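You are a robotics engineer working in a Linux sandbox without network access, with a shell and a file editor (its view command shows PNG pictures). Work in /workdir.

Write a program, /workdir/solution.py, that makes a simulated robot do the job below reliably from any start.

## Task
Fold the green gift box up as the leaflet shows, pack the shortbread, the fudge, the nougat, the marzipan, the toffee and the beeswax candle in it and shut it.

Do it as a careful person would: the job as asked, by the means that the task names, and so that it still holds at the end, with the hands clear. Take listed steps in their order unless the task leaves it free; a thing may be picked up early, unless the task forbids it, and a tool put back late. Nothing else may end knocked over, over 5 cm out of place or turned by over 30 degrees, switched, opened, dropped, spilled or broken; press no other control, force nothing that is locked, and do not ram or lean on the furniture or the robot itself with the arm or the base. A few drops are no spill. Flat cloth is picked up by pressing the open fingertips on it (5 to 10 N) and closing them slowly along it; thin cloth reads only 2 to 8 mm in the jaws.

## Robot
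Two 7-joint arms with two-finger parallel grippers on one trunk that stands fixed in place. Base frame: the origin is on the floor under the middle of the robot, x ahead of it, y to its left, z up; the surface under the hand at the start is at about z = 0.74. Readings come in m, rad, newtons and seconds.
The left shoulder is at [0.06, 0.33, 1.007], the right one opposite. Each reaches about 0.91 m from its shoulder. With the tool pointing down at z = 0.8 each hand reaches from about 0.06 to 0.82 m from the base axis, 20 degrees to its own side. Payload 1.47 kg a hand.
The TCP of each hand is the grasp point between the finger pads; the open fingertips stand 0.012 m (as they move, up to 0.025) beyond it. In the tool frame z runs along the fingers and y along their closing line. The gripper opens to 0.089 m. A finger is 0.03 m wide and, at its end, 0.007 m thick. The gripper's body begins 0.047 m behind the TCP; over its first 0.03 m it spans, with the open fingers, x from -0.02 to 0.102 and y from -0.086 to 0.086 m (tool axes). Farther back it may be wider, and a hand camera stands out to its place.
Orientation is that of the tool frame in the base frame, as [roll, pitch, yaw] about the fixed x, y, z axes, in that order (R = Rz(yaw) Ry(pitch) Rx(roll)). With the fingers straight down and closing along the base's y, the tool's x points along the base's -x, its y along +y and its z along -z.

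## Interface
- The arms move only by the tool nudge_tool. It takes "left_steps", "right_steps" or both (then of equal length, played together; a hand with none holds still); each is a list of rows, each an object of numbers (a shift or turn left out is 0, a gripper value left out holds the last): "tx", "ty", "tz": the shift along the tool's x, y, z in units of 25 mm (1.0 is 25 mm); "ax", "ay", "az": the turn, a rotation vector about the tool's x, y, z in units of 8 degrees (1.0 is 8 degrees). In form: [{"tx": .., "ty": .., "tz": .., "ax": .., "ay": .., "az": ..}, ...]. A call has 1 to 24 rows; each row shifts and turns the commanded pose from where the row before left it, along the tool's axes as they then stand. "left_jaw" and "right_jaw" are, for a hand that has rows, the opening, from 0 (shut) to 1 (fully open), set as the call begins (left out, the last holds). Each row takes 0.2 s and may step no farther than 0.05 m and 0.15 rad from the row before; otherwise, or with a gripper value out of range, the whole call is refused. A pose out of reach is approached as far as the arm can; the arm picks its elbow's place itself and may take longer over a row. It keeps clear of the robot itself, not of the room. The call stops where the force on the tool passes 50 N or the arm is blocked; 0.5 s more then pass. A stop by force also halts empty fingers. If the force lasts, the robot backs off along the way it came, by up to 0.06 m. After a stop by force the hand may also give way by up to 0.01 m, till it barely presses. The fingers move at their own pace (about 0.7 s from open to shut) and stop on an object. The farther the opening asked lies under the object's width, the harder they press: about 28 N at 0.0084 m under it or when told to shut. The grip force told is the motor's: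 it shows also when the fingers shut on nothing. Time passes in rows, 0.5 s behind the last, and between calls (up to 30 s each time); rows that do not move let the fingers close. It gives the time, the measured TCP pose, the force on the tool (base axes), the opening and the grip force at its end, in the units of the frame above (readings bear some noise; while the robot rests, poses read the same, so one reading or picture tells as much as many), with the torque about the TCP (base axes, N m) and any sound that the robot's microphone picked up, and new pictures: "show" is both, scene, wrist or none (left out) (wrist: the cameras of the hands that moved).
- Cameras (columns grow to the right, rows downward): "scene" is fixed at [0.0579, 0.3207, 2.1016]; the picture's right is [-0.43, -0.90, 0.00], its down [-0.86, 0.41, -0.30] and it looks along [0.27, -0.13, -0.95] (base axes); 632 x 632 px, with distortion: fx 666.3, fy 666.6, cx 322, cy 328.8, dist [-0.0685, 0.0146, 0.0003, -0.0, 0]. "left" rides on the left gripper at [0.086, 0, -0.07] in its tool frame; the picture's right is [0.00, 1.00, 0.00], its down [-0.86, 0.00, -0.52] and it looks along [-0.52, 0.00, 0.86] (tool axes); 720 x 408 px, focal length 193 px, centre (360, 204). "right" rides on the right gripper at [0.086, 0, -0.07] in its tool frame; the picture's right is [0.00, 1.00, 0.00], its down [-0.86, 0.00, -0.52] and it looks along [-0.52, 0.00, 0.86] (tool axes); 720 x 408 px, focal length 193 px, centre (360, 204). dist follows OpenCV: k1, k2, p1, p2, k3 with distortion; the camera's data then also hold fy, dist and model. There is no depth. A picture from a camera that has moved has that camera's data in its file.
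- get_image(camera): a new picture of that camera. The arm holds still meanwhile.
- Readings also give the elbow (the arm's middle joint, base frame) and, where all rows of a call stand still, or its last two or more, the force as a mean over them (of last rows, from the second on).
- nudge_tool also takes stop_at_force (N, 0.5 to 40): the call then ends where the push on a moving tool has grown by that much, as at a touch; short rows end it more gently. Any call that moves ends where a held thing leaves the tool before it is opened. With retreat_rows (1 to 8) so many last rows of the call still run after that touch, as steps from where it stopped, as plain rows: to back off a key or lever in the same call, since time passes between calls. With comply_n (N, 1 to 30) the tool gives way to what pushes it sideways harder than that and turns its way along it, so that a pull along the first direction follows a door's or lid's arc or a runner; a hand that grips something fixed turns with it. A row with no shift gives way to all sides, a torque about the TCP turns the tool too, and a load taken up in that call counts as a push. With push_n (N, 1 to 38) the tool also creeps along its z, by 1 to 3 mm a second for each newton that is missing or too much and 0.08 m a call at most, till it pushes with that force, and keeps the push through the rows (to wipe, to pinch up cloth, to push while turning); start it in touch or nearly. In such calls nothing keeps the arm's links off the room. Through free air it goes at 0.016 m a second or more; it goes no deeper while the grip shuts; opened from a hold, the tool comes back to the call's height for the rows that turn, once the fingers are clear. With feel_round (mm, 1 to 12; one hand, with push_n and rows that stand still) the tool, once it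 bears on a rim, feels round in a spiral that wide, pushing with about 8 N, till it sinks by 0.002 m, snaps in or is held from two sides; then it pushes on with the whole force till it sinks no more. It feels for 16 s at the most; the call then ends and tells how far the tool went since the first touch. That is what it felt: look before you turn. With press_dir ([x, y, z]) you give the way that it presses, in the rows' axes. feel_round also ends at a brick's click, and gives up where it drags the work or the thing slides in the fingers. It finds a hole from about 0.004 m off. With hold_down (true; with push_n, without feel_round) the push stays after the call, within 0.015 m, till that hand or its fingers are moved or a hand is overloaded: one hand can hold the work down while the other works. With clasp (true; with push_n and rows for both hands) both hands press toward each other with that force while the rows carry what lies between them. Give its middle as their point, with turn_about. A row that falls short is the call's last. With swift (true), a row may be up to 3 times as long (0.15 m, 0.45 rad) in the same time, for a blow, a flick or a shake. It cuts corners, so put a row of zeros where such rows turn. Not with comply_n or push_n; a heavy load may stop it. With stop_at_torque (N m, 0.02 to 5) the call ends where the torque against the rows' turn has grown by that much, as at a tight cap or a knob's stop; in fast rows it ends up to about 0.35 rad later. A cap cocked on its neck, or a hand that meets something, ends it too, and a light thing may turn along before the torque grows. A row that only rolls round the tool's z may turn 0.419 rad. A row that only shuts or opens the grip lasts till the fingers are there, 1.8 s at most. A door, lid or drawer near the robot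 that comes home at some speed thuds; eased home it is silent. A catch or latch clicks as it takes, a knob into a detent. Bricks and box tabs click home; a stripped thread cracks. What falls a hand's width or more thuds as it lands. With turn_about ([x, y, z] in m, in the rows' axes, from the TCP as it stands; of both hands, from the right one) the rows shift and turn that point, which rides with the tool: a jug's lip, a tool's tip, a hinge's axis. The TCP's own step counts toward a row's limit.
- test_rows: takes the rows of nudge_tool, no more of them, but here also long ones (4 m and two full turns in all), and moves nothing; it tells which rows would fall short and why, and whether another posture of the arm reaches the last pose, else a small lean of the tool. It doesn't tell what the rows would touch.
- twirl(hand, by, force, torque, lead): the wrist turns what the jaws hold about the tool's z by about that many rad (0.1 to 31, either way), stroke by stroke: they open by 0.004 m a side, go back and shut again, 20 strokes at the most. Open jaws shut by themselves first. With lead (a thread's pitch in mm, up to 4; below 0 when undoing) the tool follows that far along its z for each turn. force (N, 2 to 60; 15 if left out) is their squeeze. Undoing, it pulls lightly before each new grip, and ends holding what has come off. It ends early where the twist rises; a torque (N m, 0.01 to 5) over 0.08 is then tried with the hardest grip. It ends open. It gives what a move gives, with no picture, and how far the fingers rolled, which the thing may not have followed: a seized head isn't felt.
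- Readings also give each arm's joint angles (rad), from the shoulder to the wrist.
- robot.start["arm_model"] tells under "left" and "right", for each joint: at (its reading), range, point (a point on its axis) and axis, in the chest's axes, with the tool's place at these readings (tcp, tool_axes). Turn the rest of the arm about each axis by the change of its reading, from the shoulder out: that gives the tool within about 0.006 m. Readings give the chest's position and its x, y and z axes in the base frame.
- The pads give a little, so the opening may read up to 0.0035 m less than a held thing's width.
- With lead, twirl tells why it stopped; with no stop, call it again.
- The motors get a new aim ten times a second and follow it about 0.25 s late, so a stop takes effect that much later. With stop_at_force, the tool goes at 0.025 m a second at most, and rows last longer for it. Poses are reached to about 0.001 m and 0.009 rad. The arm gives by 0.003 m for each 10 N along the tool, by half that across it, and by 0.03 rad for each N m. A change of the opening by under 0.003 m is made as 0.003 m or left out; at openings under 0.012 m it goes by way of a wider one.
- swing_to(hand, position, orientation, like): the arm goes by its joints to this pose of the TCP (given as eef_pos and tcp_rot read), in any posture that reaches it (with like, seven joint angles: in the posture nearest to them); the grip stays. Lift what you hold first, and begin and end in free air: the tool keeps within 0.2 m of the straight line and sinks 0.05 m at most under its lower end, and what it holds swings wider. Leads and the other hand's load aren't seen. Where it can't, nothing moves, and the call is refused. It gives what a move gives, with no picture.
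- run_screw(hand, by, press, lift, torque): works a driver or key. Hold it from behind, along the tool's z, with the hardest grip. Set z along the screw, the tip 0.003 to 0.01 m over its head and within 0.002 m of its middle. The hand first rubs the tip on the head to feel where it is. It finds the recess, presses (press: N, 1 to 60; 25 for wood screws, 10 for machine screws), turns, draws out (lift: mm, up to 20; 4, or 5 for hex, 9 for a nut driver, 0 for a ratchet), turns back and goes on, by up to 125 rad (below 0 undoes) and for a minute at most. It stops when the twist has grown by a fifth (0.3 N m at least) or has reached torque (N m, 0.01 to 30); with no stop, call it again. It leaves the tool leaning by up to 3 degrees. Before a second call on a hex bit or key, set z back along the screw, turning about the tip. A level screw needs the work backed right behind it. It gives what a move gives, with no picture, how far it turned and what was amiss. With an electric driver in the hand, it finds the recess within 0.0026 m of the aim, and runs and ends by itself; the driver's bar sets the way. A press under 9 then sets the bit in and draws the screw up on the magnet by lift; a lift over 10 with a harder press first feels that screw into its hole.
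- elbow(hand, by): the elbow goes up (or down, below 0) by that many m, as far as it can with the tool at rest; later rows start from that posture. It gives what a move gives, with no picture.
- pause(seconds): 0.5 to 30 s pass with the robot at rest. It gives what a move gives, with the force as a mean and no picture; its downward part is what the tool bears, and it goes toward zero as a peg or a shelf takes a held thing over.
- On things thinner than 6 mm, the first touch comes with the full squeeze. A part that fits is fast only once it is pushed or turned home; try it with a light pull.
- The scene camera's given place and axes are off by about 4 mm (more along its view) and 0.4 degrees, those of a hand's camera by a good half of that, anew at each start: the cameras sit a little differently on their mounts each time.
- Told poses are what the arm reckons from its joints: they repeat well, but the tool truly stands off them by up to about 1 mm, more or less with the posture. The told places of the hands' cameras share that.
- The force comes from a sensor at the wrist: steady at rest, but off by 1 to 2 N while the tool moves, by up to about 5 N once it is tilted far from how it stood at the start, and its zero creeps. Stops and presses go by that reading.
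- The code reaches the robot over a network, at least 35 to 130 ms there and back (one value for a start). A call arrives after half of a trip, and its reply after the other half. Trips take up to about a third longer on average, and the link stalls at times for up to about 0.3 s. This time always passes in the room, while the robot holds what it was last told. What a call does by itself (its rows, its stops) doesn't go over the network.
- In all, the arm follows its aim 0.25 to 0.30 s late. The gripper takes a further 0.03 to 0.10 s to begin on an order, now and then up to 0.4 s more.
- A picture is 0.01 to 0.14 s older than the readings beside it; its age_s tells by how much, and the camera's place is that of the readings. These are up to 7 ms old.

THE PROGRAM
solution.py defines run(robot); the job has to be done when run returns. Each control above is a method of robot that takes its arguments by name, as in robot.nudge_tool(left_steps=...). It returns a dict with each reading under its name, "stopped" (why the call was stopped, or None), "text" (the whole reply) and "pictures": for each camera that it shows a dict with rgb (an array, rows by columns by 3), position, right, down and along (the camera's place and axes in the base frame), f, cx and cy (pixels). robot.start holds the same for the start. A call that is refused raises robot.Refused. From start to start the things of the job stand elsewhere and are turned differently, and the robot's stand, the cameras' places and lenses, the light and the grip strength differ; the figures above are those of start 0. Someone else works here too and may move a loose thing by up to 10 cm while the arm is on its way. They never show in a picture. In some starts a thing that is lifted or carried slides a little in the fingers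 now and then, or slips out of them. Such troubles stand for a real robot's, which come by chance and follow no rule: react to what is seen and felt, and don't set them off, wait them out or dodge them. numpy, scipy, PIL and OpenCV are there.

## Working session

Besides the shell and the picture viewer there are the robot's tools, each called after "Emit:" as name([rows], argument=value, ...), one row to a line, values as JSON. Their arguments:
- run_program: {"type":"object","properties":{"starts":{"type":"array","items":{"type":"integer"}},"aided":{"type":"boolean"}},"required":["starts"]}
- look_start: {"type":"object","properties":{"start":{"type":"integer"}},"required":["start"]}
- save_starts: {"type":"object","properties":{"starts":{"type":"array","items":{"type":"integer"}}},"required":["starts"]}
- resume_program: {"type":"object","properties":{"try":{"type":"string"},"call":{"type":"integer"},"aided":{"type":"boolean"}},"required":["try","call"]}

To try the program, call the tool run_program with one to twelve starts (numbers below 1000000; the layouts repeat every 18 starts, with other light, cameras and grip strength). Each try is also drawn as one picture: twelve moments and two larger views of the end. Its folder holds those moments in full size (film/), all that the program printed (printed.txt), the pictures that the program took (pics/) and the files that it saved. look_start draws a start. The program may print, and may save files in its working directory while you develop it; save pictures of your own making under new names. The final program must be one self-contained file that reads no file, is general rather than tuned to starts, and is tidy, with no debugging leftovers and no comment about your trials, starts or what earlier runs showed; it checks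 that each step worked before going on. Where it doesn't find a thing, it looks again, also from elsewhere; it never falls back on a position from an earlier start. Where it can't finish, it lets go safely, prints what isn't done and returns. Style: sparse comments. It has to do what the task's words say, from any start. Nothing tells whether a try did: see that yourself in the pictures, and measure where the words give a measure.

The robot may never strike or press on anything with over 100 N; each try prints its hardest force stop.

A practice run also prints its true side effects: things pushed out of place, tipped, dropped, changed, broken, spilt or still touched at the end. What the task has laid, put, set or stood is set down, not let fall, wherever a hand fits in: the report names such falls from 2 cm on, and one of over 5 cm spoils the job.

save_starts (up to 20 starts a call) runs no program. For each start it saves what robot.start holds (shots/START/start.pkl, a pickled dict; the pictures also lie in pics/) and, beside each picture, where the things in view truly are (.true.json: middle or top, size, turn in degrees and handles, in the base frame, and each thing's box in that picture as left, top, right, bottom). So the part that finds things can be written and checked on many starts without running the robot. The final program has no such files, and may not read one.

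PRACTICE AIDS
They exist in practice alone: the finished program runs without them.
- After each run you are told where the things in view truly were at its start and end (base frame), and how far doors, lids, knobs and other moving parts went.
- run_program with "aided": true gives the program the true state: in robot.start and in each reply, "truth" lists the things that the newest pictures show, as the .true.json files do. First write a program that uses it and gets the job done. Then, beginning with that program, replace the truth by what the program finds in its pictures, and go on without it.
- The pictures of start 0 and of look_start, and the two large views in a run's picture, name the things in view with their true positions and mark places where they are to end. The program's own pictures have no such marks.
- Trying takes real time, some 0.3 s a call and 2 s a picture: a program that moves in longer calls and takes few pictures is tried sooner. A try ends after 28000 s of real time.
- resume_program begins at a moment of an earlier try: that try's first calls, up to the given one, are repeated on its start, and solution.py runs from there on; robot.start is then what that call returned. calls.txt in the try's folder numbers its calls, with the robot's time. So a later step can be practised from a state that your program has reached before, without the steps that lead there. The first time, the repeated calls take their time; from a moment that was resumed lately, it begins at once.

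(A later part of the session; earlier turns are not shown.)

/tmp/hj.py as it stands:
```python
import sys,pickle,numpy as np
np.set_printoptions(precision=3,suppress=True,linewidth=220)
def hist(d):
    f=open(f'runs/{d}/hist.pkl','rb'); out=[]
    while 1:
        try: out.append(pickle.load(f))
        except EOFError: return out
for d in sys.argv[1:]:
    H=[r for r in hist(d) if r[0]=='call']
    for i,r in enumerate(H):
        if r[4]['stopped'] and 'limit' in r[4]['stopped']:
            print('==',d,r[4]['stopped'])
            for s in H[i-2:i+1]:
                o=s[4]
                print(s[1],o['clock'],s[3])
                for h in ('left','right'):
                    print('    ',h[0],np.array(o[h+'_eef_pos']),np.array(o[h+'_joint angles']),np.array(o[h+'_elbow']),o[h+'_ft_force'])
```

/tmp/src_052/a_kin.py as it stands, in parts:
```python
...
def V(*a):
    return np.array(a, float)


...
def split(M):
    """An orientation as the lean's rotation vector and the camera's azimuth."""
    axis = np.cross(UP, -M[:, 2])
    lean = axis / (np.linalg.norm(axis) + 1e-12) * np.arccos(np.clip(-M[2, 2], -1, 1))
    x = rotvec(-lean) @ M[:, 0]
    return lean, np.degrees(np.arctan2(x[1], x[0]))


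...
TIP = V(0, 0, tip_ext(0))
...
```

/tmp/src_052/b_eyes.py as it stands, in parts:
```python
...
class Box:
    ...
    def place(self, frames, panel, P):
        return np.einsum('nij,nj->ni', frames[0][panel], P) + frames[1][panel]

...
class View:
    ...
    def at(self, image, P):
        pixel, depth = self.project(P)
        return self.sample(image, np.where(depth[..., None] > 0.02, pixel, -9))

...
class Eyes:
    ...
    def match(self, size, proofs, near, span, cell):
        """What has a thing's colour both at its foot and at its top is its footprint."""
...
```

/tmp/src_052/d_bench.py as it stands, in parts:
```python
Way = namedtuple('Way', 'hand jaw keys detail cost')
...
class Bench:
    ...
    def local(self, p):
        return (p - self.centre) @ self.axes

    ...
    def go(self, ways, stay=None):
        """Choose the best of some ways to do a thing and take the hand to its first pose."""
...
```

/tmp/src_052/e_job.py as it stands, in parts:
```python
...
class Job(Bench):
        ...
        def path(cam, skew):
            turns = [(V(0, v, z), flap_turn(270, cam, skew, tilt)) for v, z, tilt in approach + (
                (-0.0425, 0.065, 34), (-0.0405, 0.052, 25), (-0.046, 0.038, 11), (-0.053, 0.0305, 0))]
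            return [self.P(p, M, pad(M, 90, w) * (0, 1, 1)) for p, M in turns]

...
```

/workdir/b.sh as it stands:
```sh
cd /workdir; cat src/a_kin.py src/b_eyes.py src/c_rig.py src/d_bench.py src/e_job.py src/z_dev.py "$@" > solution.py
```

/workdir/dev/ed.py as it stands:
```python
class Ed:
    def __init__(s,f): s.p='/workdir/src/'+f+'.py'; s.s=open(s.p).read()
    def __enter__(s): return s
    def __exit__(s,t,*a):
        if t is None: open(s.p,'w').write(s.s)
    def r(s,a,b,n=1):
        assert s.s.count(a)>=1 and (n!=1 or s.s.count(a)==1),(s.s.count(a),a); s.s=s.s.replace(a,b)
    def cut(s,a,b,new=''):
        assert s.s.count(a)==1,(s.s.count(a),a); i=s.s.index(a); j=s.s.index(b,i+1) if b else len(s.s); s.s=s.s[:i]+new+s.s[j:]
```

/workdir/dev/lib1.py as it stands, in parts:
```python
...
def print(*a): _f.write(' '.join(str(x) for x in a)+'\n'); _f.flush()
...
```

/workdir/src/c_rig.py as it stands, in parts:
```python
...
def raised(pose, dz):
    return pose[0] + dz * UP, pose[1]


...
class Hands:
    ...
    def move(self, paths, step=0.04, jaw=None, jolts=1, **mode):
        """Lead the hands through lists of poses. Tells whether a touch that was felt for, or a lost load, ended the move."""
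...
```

```bash
cd /workdir; for s in 92 110; do echo "=== $s"; grep -B6 -A12 "passed its limit" runs/056_start$s/log.txt | cut -c1-200; done; python /tmp/hj.py 056_start110 | cut -c1-200
```

```text
=== 92
#33 see () t=67.7 agree=[212.  38.] d=[ 0.9 -0.6  0.1] err [ 0.7 -1.5  0.4] 
#35 hold t=70.9 l p=[45.7 19.7  2.5] F=[-0.8 -0.9 30.5]  
#37 see () t=70.9 agree=[178.  33.] d=[ 0.4 -0.4  0. ] err [ 1.1 -1.9  0.5] 
#39 in t=73.8 r p=[-144.5   -4.6   -1.1] F=[-3.3 -0.4  0.3]  
#40 in t=75.1 r p=[-142.9   -4.7   -0.8] F=[-12.8  -2.2   1.6]  
   | stops so far: 1, the hardest at 50 N
   stopped: stopped in row 3 (left hand): the force on the tool passed its limit at 50 N (the readings are from after the stop); the commanded pose is now the mea
#43 a42 t=79.0 r p=[-95.5  -7.3  20.9] F=[-0.1  0.1 -0.1]  
#46 in t=84.0 r p=[-144.7   -4.6    0.6] F=[-3.8 -2.   1.1]  
#47 in t=85.2 r p=[-143.7   -4.5    0. ] F=[-12.6  -4.3   3. ]  
#48 a42 t=86.9 r p=[-108.1   -6.6   24.5] F=[ 0.3 -0.5  0.2]  
#51 in t=92.6 r p=[-144.7   -5.8   -1.1] F=[-4.  -1.2  0.2]  
#52 in t=93.9 r p=[-144.3   -5.5   -1.2] F=[-13.3  -4.5   3.1]  
#53 a42 t=95.6 r p=[-111.9   -7.2   26.3] F=[ 0.2  0.1 -0.1]  
#56 over t=102.6 r p=[-81.3  -4.3  22.9] F=[0.1 1.3 0.3]  
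#58 squash t=105.4 r p=[-50.8  -5.   12.5] F=[0.1 0.5 0.4]  
#62 see ('near side', 'near front ear', 'near back ear') t=111.2 agree=[189.  12.] d=[3.6 1.3 0.5] err [ 0.6 -1.6 -0.1] ns=-0(+4) nfe=0 nbe=0
RETRY None
arrange right score 1.00 cost 0.02 0.00 moves 1 hold (0.045, 0.02, 0.003) 90.0 [-33.   0.   0.]
--
#153 hold t=264.5 l p=[-0.  50.3  2.4] F=[-3.   0.2 35.9]  
#154 hold t=265.3 l p=[-0.1 50.3  2.5] F=[-3.   0.2 30.7]  
#156 see () t=265.3 agree=[144.  31.] d=[ 0.1 -0.4  0. ] err [-0.4 -0.5  0.3] ns=80 nfe=80? nbe=87 fs=77 ffe=80? fbe=90(-7)
#158 in t=268.4 r p=[   0.3 -176.4    0.7] F=[ 0.8 -2.6  2.6]  
#159 in t=269.7 r p=[   0.5 -175.     0.1] F=[ -1.4 -13.    3.7]  
   | stops so far: 2, the hardest at 50 N
   stopped: stopped in row 4 (left hand): the force on the tool passed its limit at 50 N (the readings are from after the stop); the commanded pose is now the mea
#162 a42 t=273.7 r p=[  -1.4 -133.5   22.4] F=[0.2 0.1 0.3]  
#165 in t=278.8 r p=[   1.6 -176.     3.2] F=[-0.5 -3.2  4.9]  
#166 in t=280.0 r p=[   1.8 -172.7    2.9] F=[ -2.  -11.4   7.2]  
#167 a42 t=282.3 r p=[   1.8 -164.7   26.2] F=[  0.3 -17.    4.8]  
#168 a72 t=284.2 r p=[  -3.  -135.7   40.4] F=[-0.5 -3.1  1. ]  
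#171 over t=290.5 r p=[   0.3 -111.8   21.6] F=[-0.6 -4.7  1.5]  
#175 see ('inner wall',) t=294.0 agree=[162.  38.] d=[0.3 4.  0.2] err [-0.1 -0.4  0.4] wt=4 iw=65 ns=80 nfe=80? nbe=86(-4) fs=77 ffe=80? fbe=90(-8)
STEP raising the front wall ()
arrange right score 1.00 cost 0.00 0.00 moves 1 hold (0, 0.05, 0.003) 90.0 [-25.   0.   0.]
#178 see () t=296.0 agree=[184.  31.] d=[ 0.6  0.2 -0.2] err [ 0.5 -0.2  0.2] wt=4 iw=65 ns=80 nfe=80? nbe=86(-5) fs=77 ffe=80? fbe=90(-6)
#178 hold t=296.0 l p=[-0.9 48.5  2.4] F=[-0.   4.4 26.1]  fbe=90 fs=77 fw=1 iw=65 nbe=86 ns=80 wt=4
#180 pinch 0.0029 t=299.1 r p=[  -0.2 -136.4   24.4] F=[ 0.1 -2.5 -0.4]  
=== 110
#63 in t=114.6 l p=[144.7   5.3   0.9] F=[4.  0.1 1.4]  
#64 in t=115.8 l p=[142.2   5.9   2.7] F=[11.1  1.1 -0.1]  
#65 a42 t=117.4 l p=[108.9   6.1  22.4] F=[-0.7 -0.3 -0.4]  
#68 in t=122.2 l p=[144.8   5.1   3.4] F=[2.2 0.6 4.2]  
#69 in t=123.4 l p=[139.6   5.    5.1] F=[12.6 -0.3  0.1]  
   | stops so far: 1, the hardest at 50 N
   stopped: stopped in row 4 (right hand): the force on the tool passed its limit at 50 N (the readings are from after the stop); the commanded pose is now the me
#72 a42 t=127.5 l p=[101.1   6.6  19.7] F=[-0.  -0.2  0. ]  
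#75 in t=132.3 l p=[145.5   4.9   3.4] F=[ 3.1 -0.1  4.9]  
#76 in t=133.4 l p=[138.    5.    3.2] F=[ 8.6 -1.4  1.7]  
#77 a42 t=135.0 l p=[110.3   5.9  23.1] F=[-0.2 -0.5 -0.4]  
#80 over t=141.0 l p=[79.1  4.9 22.9] F=[ 0.1 -0.4 -0.2]  
#82 squash t=143.8 l p=[49.7  4.9 12.5] F=[ 0.4 -0.7 -0.3]  ns=88
#86 see ('far side', 'far front ear', 'far back ear') t=149.5 agree=[190.  38.] d=[-9.  -2.5  2.1] err [-0.4 -1.3  0.2] ns=88 nfe=-38 nbe=-41(+5)? fs=0 ffe=0(-26) fbe=0
RETRY None
arrange left score 1.00 cost 0.00 0.19 moves 2 hold (0, -0.05, 0.003) -90.0 [33. -0.  0.]
#91 see () t=155.5 agree=[234.  60.] d=[-0.  -0.7 -0.1] err [-0.5 -1.   0.2] ns=88 nfe=-38 nbe=-36? fs=0 ffe=0(-25) fbe=0
#93 hold t=158.7 r p=[ -0.8 -50.2   2.2] F=[-0.4 -0.2 27.5]  
#95 see () t=158.7 agree=[185.  54.] d=[-0.2 -0.2  0.1] err [-0.7 -1.2  0.3] ns=88 nfe=-38 nbe=-39? fs=0 ffe=0(-24) fbe=0
--
#145 ear t=232.2 r p=[ 69.7 -39.4  22.4] F=[-0.2  0.   0.4]  
#148 see ('far front ear', 'far side') t=234.4 agree=[142.  47.] d=[ 0.3 -0.4 -0.1] err [-0.1 -0.1 -0.1] ns=79? nfe=82? nbe=89? fs=77(+4)? ffe=82 fbe=90
STEP creasing the inner wall ('inner wall',)
arrange right score 1.00 cost 0.00 0.15 moves 2 hold (0, 0.05, 0.003) 90.0 [-25.   0.   0.]
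#153 see () t=244.5 agree=[219.  27.] d=[-0.8 -0.2  0.3] err [ 0.1 -0.3  0.2] ns=80? nfe=82 nbe=90 fs=80? ffe=82 fbe=90
   | stops so far: 2, the hardest at 54 N
   stopped: stopped in row 5 (left hand): the force on the tool passed its limit at 54 N (the readings are from after the stop); the commanded pose is now the mea
RETRY stopped in row 5 (left hand): the force 
#159 see ('inner wall',) t=253.2 agree=[270.  33.] d=[ 1.3 -0.1 -0.1] err [ 0.4 -0.3  0.1] ns=78 nfe=82(+4) nbe=90(-4) fs=79 ffe=82(+4)? fbe=90(-3)
straighten left [ 0.25 -0.62 -0.4   2.89  0.29  0.78  1.52]
arrange right score 1.00 cost 0.00 0.15 moves 2 hold (0, 0.05, 0.003) 90.0 [-25.   0.   0.]
#164 see () t=258.4 agree=[217.  28.] d=[-0.1 -0.3  0.3] err [ 0.4 -0.7  0.4] ns=80? nfe=82 nbe=90 fs=80? ffe=82 fbe=90
#166 hold t=261.4 l p=[-0.3 50.3  2.4] F=[-2.  -0.6 36.1]  
#167 hold t=262.2 l p=[-0.3 50.3  2.5] F=[-2.5  0.1 31.6]  
#169 see () t=262.2 agree=[137.  28.] d=[ 0.2  0.5 -0.2] err [ 0.5 -0.1  0.2] ns=78 nfe=84? nbe=90 fs=79 ffe=83? fbe=90(-4)
#171 in t=264.9 r p=[  -0.1 -176.4    0.7] F=[ 1.  -2.2  2.7]  
#172 in t=266.1 r p=[  -0.  -174.7    0.2] F=[ -2.  -13.8   5.3]  
#173 a42 t=267.7 r p=[  -0.2 -163.6   28.1] F=[  0.8 -13.8   4.8]  
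#174 a72 t=268.9 r p=[  -0.  -138.4   46.3] F=[ 1.5 -6.9 11.4]  
== 056_start110 stopped in row 4 (right hand): the force on the tool passed its limit at 50 N (the readings are from after the stop); the commanded pose is now the measured one
68 122.2 {}
     l [0.483 0.244 0.766] [ 0.401  0.312 -0.211  2.286  0.175  0.66   1.808] [0.192 0.286 1.27 ] [2.2, 1.4, 4.3]
     r [0.373 0.171 0.771] [0.749 0.569 0.236 1.993 0.581 0.347 1.805] [ 0.199 -0.184  1.226] [-1.5, -0.4, 31.9]
69 123.4 {'push_n': 16, 'press_dir': [5.945574308662979e-17, -0.9848077530122079, 0.17364817766693033]}
     l [0.478 0.243 0.767] [ 0.41   0.291 -0.213  2.316  0.168  0.641  1.82 ] [0.187 0.287 1.273] [12.6, 2.3, 0.2]
     r [0.373 0.171 0.771] [0.749 0.567 0.236 1.993 0.581 0.347 1.805] [ 0.199 -0.184  1.227] [-1.9, -0.6, 32.2]
70 124.7 {'push_n': 15, 'press_dir': [5.202805777191816e-17, -0.8968936262640574, 0.4422463376523419]}
     l [0.473 0.242 0.778] [ 0.419  0.246 -0.22   2.337  0.148  0.66   1.841] [0.175 0.291 1.279] [0.1, 0.3, 0.2]
     r [0.373 0.171 0.771] [0.752 0.565 0.23  1.991 0.578 0.358 1.808] [ 0.198 -0.184  1.227] [-0.7, -1.0, 3.9]
== 056_start110 stopped in row 5 (left hand): the force on the tool passed its limit at 54 N (the readings are from after the stop); the commanded pose is now the measured one
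151 244.5 {'right_jaw': 0.6193693693693694}
     l [0.344 0.261 0.831] [ 0.431 -0.459 -0.45   2.95   0.45   0.546  1.435] [-0.01   0.387  1.291] [-0.1, 0.1, 0.1]
     r [0.39  0.061 0.826] [0.658 0.295 0.188 2.133 0.077 0.646 0.555] [ 0.16  -0.24   1.272] [0.3, 0.6, 0.1]
154 245.7 {}
     l [0.343 0.261 0.778] [ 0.738 -0.218 -0.668  2.925  0.859  0.375  1.07 ] [0.065 0.37  1.302] [0.0, 0.4, -0.1]
     r [0.389 0.062 0.826] [0.66  0.295 0.188 2.135 0.077 0.644 0.557] [ 0.16  -0.24   1.272] [-0.1, 0.1, 0.0]
155 247.4 {}
     l [0.344 0.261 0.771] [ 0.787 -0.18  -0.7    2.913  0.942  0.367  1.004] [0.075 0.363 1.302] [-1.5, 0.2, 5.2]
     r [0.39  0.061 0.826] [0.658 0.295 0.188 2.135 0.077 0.644 0.557] [ 0.16  -0.24   1.272] [0.3, 0.0, -0.3]
```

```bash
cd /workdir; cat > /tmp/le.py <<'E'
import re,glob,sys,numpy as np,collections
np.set_printoptions(precision=1,suppress=True,linewidth=220)
rows=[]
for d in sorted(sum([glob.glob(f'runs/{r}_start*') for r in sys.argv[1:]],[])):
    step=None;ins=[];k=0
    for l in open(d+'/log.txt'):
        if l.startswith('STEP'): step=l[5:].split(' (')[0].split('the ')[-1];k=0
        if l.startswith('RETRY'): k=0
        if 'passed its limit' in l: ins=[]
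        m=re.match(r'#(\d+) (in|a42|a72) .*t=(\S+) (.) p=\[(.*?)\] F=\[(.*?)\]',l)
        if m:
            p=np.array(m[5].split(),float);F=np.array(m[6].split(),float)
            ax=0 if 'side' in step or 'wing' in step else 1
            if m[2]=='in': ins.append((abs(p[ax]),p[2],abs(F[ax]),F[2]))
            elif m[2]=='a42' and len(ins)>1:
                ok=abs(F[ax])>5
                rows.append((d[5:],step,k,m[4],ok,np.array(ins[-2]),np.array(ins[-1]),p[2]));k+=1
C=collections.Counter((r[1],r[3],r[2],r[4]) for r in rows)
for k in sorted(C): print(k,C[k])
for r in rows:
    if not r[4]: print(*r)
print()
for st in sorted({r[1] for r in rows}):
    A=np.array([np.r_[r[5],r[6],r[7]] for r in rows if r[1]==st and r[4] and r[2]==0])
    print(st,np.median(A,0),A.min(0),A.max(0))
E
python /tmp/le.py 052 056
```

```text
('far side', 'l', 0, np.False_) 8
('far side', 'l', 0, np.True_) 17
('far side', 'l', 1, np.False_) 4
('far side', 'l', 1, np.True_) 4
('far side', 'l', 2, np.True_) 3
('far wing', 'l', 0, np.True_) 24
('inner wall', 'r', 0, np.True_) 24
('near side', 'r', 0, np.False_) 7
('near side', 'r', 0, np.True_) 19
('near side', 'r', 1, np.False_) 2
('near side', 'r', 1, np.True_) 5
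('near side', 'r', 2, np.True_) 1
('near wing', 'r', 0, np.True_) 24
('tuck', 'l', 0, np.True_) 24
052_start61 far side 0 l False [145.2   0.9   1.9   2.8] [141.6   3.   11.5  -0.7] 23.0
052_start65 near side 0 r False [143.8   1.1   2.6   3. ] [142.1   0.5  14.3   5.9] 24.3
052_start72 near side 0 r False [144.3   0.5   1.5   3. ] [142.5   0.4  11.5   3.7] 23.7
052_start77 near side 0 r False [145.2   0.9   4.5   2.9] [143.7   0.5  13.2   4.5] 25.1
052_start78 near side 0 r False [144.2   0.9   2.    2.6] [142.7   0.4  13.8   5. ] 26.4
052_start78 far side 0 l False [144.5   0.8   4.4  -0.4] [140.5   3.7  11.1  -0.7] 22.3
052_start89 far side 0 l False [145.1   0.4   1.9   2.4] [140.8   2.2  10.8  -0.2] 22.1
056_start100 far side 0 l False [146.    0.9   1.8   3.7] [140.4   2.8  10.1  -0.2] 22.4
056_start100 far side 1 l False [142.3   3.5   1.9   4. ] [138.9   5.6  12.7   0.6] 21.8
056_start102 near side 0 r False [146.    1.    2.5   4.6] [143.3   0.7  11.4   2.8] 23.9
056_start102 near side 1 r False [145.4   3.6   1.9   4.1] [140.6   3.2   9.2   3.6] 24.4
056_start102 far side 0 l False [144.8   0.5   6.2   0. ] [141.3   3.   10.8   0.1] 21.0
056_start103 near side 0 r False [144.8   0.7   2.7   4.4] [142.9   0.1  13.5   6.3] 25.6
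056_start107 far side 0 l False [144.6   0.8   3.6  -0.2] [141.    4.3   9.2  -0.2] 20.9
056_start107 far side 1 l False [142.9   3.3   2.3   4. ] [138.    4.9  11.5  -0.3] 23.3
056_start110 far side 0 l False [144.7   0.9   4.    1.4] [142.2   2.7  11.1  -0.1] 22.4
056_start110 far side 1 l False [145.5   3.4   3.1   4.9] [138.    3.2   8.6   1.7] 23.1
056_start92 near side 0 r False [144.7   0.6   3.8   1.1] [143.7   0.   12.6   3. ] 24.5
056_start92 near side 1 r False [144.7  -1.1   4.    0.2] [144.3  -1.2  13.3   3.1] 26.3
056_start93 far side 0 l False [144.4   0.6   2.6   0.6] [141.2   2.9  10.9  -0.7] 23.3
056_start93 far side 1 l False [143.5   3.2   2.5   3.8] [139.1   4.3  12.5  -0.4] 22.1

far side [144.6   0.7   3.2   0.7 141.6   3.8  10.9  -0.6  31.3] [143.4   0.6   1.2  -0.5 140.    2.9  10.1  -0.9  30.7] [145.    1.1   5.5   2.8 142.2   4.9  12.3   0.   32.2]
far wing [131.6   0.8   3.4   0.5 129.9   4.3  13.1  -0.5  25.8] [130.7   0.2   1.6  -0.9 128.9   3.1  11.6  -1.1  25.2] [132.1   1.2   4.6   2.9 130.6   5.5  14.    0.9  26.7]
inner wall [176.9   0.7   2.9   2.8 175.2   0.4  12.8   4.8  28.6] [176.    0.4   1.4   0.7 172.7  -0.1  10.2   2.5  26.2] [178.    3.2   5.    5.  176.5   2.9  14.    7.2  30.2]
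near side [144.1   0.5   2.5   2.2 142.5   0.4  12.3   2.6  28.2] [143.7  -1.7   0.3  -0.4 141.2  -1.9   9.4  -0.4  24.8] [147.5   3.2   5.2   5.3 143.8   2.9  13.7   6.   30.1]
near wing [131.1   0.6   2.2   2.  129.4   0.2  12.7   3.5  20.4] [129.9  -1.8   1.   -0.9 128.7  -2.6  10.8  -0.6  17. ] [132.    1.4   2.9   4.2 130.7   0.9  13.6   5.4  24.7]
tuck [308.8   0.7   3.2   4.  307.1   0.6  14.2   0.9  26.3] [308.2   0.4   1.8   1.7 306.5   0.2  12.9  -0.3  24.7] [310.1   1.    5.5   7.  307.8   1.3  15.7   3.1  27.7]
```

```bash
cd /workdir; python - <<'E'
import sys; sys.path.insert(0,'dev')
from ed import Ed
with Ed('e_job') as e:
    e.r("self.go([Way(h, g.jaw[h], [raised(place, 0.062), place], None, 0)])","self.go([Way(h, g.jaw[h], self.entry(place), None, 0)])")
    e.r("""    def set_down(self, h, place, box):""",
"""    def entry(self, place):
        \"\"\"The way in over the front wall. It sinks as soon as it can, so that a thing that slips has not far to fall.\"\"\"
        (p, M), v = place, self.local(place[0] + place[1] @ TIP)[1]
        stages = [(-0.12, 0.062)] + [(min(v, -0.015), 0.062)] * 2 + [(v, 0.028)]
        return [(p + self.axes @ V(0, to - v, z), M) for to, z in stages]

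    def set_down(self, h, place, box):""")
    e.r("g.move({h: [raised(place, 0.062), raised(place, 0.028)]}, step=0.02)","g.move({h: self.entry(place)}, step=0.03)")
    e.r("at(-0.045, 0.048)","at(-0.045, 0.05)")
E
sh b.sh; export OMP_NUM_THREADS=1; (timeout 550 python dev/fake.py 0 1 2 3 4 5 6 7 8 > /tmp/f1.txt 2>&1 &) ; timeout 550 python dev/fake.py 9 10 11 12 13 14 15 16 17 2>&1 | tail -12; sleep 10; cat /tmp/f1.txt
```

```text
9 t=693 n=298+147 cpu=35 gap=0.016 LRLR|L|R|R|(.54,.20,6)RL|L|L|R|L|R|R|RL|(.49,.13,6)LLR|R|L|R/.22|L|LR|RRRR|RRRR|RRRR|RR/.22RR|RRRR|RR/.38RRR|LLR []
10 t=757 n=312+145 cpu=57 gap=0.012 LRLR|L|R|R|(.37,.16,4)RL|L|R|R|R|R/.20|R|RL|(.40,.07,8)LLR|R|L/.20|R/.22|L|LR|RRRR|RRRR|RRR/.15R|RRRR|RR/.22RR|RRL/.41LR|LLR []
11 t=677 n=297+147 cpu=28 gap=0.020 LR/.22LR/.16|L|R|R|(.53,.21,10)RL|L|L|R|L|R|R|RL|(.53,.12,10)RLR|R|L|R/.20|L|LR|RRRR|RRRR|RRRR|RRRR|RR/.22RR|RR/.18RRR|LLR []
12 t=683 n=295+143 cpu=31 gap=0.016 LRLR|L|R|R|(.49,.16,4)RL|L|L|R|R|R|R|RL|(.49,.06,4)LLR|R|L|R|L|LR|RRRR|RR/.22R/.20R|RRR/.16R|RR/.18RR|RRRR|RRRRR|LLR []
13 t=732 n=308+147 cpu=29 gap=0.017 LRLR|L|R|R|(.45,.22,9)LL|L|R|R|L|R|R|RL|(.45,.11,9)RLR|R|L|R/.20|L|LR|RRRR|RRRR|RRR/.19R|RRRR|RRRR|RR/.22RRR|LLR []
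14 t=694 n=299+145 cpu=30 gap=0.016 LRLR|L|R|R|(.46,.21,5)RL|L|R|R|R|R|R|RL|(.48,.10,5)LLR|R|L|R|L|LR|RRR/.29R|RRRR|RRRR|RRRR|RRRR|RR/.18RRR|LLR []
15 t=712 n=299+143 cpu=35 gap=0.006 LRLR|L|R|R|(.45,.12,0)RL|L|L|R|R|R|R|RL|(.45,.03,4)RLR|R|L|R|L|LR|RRRR|RRRR|RRR/.15R|RRRR|RRRR|RR/.22R/.17RR|LLR []
16 t=709 n=302+147 cpu=29 gap=0.021 LRLR|L|R|R|(.52,.22,4)RL|L|L|R|L|R|R|RL|(.52,.12,8)LLR|R|L|R|L|LR|RRRR|RR/.22R/.17R|RRRR|RRRR|RR/.18RR|RRRRR|LLR []
17 t=729 n=302+145 cpu=103 gap=0.016 LRLR|L|R|R|(.40,.21,2)L|L|R|R|R.60|R|R|RL|(.41,.11,2)RLR|R|L|R/.40|L|LR|RRRRR/.41R|RRRR|RR/.18RR|RRR/.40R|RRR/.20R|RRR/.25RR|LLR []
0 t=737 n=307+147 cpu=31 gap=0.020 LRLR|L|R|R|(.44,.28,7)RL|L|R/.15|R|L|R|R|RL|(.45,.19,7)RLR|R|L|L/.40|L|LR|RR/.18R/.19R|RRRR|RRR/.35R|RRRR|RRRR|RRRRR|LLR []
1 t=682 n=298+145 cpu=30 gap=0.017 LRLR|L|R|R|(.45,.17,4)RL|L|R|R|R|R|R|RL|(.46,.06,4)RLR|R|L|R|L|LR|RRR/.15R|RRRR|RRRR|RRRR|RRRR|RR/.22RRR|LLR []
2 t=746 n=303+141 cpu=34 gap=0.017 LRLR|L|R|R|(.36,.22,9)L|L|R|R|R|R|R|RL|(.41,.13,9)RLR|R|L|R/.40|L|LR|RRRR|RRRR|RRRR|RRRR|RRRR|RRRRR|LLR []
3 t=715 n=303+145 cpu=42 gap=0.008 LRLR|L|R|R|(.40,.16,6)RL|L|R|R|R|R|R|RL|(.43,.08,6)RLR|R|L|R/.20|L|LR|RRRR|RRRR|RRRR|RRRR|RRRR|RRRRR|LLR []
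4 t=735 n=307+145 cpu=42 gap=0.015 LRLR|L|R|R|(.37,.22,2)RL|L|R|R|R.54|R/.20|R|RL|(.40,.11,6)RLR|R|L|R/.40|L|LR|RRRR|RRR/.26R|RRRR|RRRR|RRRR|RRRRR|LLR []
5 t=715 n=303+147 cpu=33 gap=0.016 LR/.22LR/.16|L|R|R|(.54,.22,9)RL|L|L|R|L|R|R|RL|(.55,.12,5)LLR|R|L|R/.22|L|LR|RRRR|RRRR|RR/.34R/.35R|RRR/.21R|RRRR|RR/.43R/.29RR|LLR []
6 t=729 n=307+147 cpu=29 gap=0.019 LRLR|L|R|R|(.47,.24,5)RL|L|L|R|L|R|R|RL|(.46,.13,5)RLR|R|L|R|L|LR|RRR/.16R|RRRR|RRRR|RRRR|RRRR|RRRRR|LLR []
7 t=743 n=309+145 cpu=32 gap=0.016 LRLR|L|R|R|(.37,.15,2)RL|L|R|R|R|R|R|RL|(.41,.06,6)LLR|R|L/.20|R/.22|L|LR|RRR/.15R|RRRR|RRRR|RRRR|RR/.18R/.30R|RRRRR|LLR []
8 t=689 n=297+143 cpu=29 gap=0.016 LRLR|L|R|R|(.45,.11,7)LL|L|L|R|R|R|R|RL|(.45,.04,7)RLR|R|L|R|L|LR|RRRR|RRRR|RR/.22RR|RRRR|RRRR|RRRRR|LLR []
```

```bash
cd /workdir; cat b.sh; wc -l src/*; grep -n "DEV" src/a_kin.py src/b_eyes.py src/c_rig.py src/d_bench.py src/e_job.py | head -80
```

```text
cd /workdir; cat src/a_kin.py src/b_eyes.py src/c_rig.py src/d_bench.py src/e_job.py src/z_dev.py "$@" > solution.py
  161 src/a_kin.py
  345 src/b_eyes.py
  264 src/c_rig.py
  333 src/d_bench.py
  544 src/e_job.py
  101 src/z_dev.py
 1748 total
src/c_rig.py:58:        trace(self, control, args)  # DEV
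src/c_rig.py:141:                note('straighten', h, q.round(2))  # DEV
src/c_rig.py:260:                note('resync', np.round((p - goal[0]) * 1000, 1), np.round(logrot(M @ goal[1].T), 3))  # DEV
src/d_bench.py:76:        note(f'arrange {best[1].hand} score {best[3]:.2f} cost {best[1].cost:.2f} 0 moves {len(best[2])} {np.round(split(self.axes.T @ best[1].keys[0][1])[1])}')  # DEV
src/d_bench.py:113:            self.seen('survey', views)  # DEV
src/d_bench.py:125:        note('rise', h, self.g.rise[h])  # DEV
src/d_bench.py:133:            self.spotted(name, views, thing)  # DEV
src/d_bench.py:162:            self.seen(folded, views, state)  # DEV
src/d_bench.py:214:                kept = score, cost  # DEV
src/d_bench.py:217:        note(f'arrange {best[1].hand} score {kept[0]:.2f} cost {best[1].cost:.2f} {kept[1]:.2f} moves {len(best[4])} hold {best[2][0]} {np.round(split(best[2][1])[1])} {np.round(np.degrees(split(best[2][1])[0]))}')  # DEV
src/d_bench.py:250:            self.rep(h, 'hold', lowest(M))  # DEV
src/d_bench.py:312:        note('berth', self.box.state[:3], shift)  # DEV
src/d_bench.py:328:        self.rep(h, 'pinch')  # DEV
src/e_job.py:31:        note('STEP', what, args[:1])  # DEV
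src/e_job.py:51:            note('RETRY', str(mishap)[:40])  # DEV
src/e_job.py:70:            self.rep(h, f'a{goal}', touch)  # DEV
src/e_job.py:78:            self.rep(h, 'in', touch)  # DEV
src/e_job.py:80:            self.rep(h, 'in', touch)  # DEV
src/e_job.py:125:        self.rep(h, 'over')  # DEV
src/e_job.py:128:            self.rep(h, 'squash', snap=True)  # DEV
src/e_job.py:159:        note('ear', su, sv, np.round(split(way.detail)[1]), np.round(np.degrees(split(way.detail)[0])))  # DEV
src/e_job.py:162:        self.rep(h, 'ear')  # DEV
src/e_job.py:182:        self.rep(R, f'pinch {g.width(R)}')  # DEV
src/e_job.py:184:        self.rep(R, 'raised')  # DEV
src/e_job.py:216:            self.rep(R, 'roll', pad(M, 90, w) * (0, 1, 1), snap=True)  # DEV
src/e_job.py:230:        self.rep(R, f"w {jaw} {self.g.width(R)} {self.g.last['right_finger_force']}", snap=jaw == 0)  # DEV
src/e_job.py:243:        self.seen((), views, state)  # DEV
src/e_job.py:253:            self.rep(L, f'press {down}', lowest(pose[1]))  # DEV
src/e_job.py:260:            self.rep(L, 'L', lowest(pose[1]))  # DEV
src/e_job.py:290:        self.rep(R, 'bear', corner)  # DEV
src/e_job.py:292:        self.rep(R, 'tipped', corner, snap=True)  # DEV
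src/e_job.py:310:        self.rep(h, 'ridge', snap=True)  # DEV
src/e_job.py:358:        self.spotted(name, views, thing)  # DEV
src/e_job.py:402:            self.rep(h, f"grip {size} {g.width(h)} {g.last[h + '_finger_force']}")  # DEV
src/e_job.py:445:        self.rep(h, f"set {g.width(h)} {g.last[h + '_finger_force']}")  # DEV
src/e_job.py:471:        self.rep(L, 'pushed', snap=True)  # DEV
src/e_job.py:473:        self.rep(L, 'cradle', snap=True)  # DEV
src/e_job.py:477:        self.rep(R, 'outside', snap=True)  # DEV
src/e_job.py:479:        self.rep(R, 'tucked', snap=True)  # DEV
src/e_job.py:481:        self.rep(L, 'down', snap=True)  # DEV
src/e_job.py:485:        self.rep(R, 'home', snap=True)  # DEV
src/e_job.py:539:        note('DONE')  # DEV
src/e_job.py:541:        note('FAILED', why)  # DEV
```

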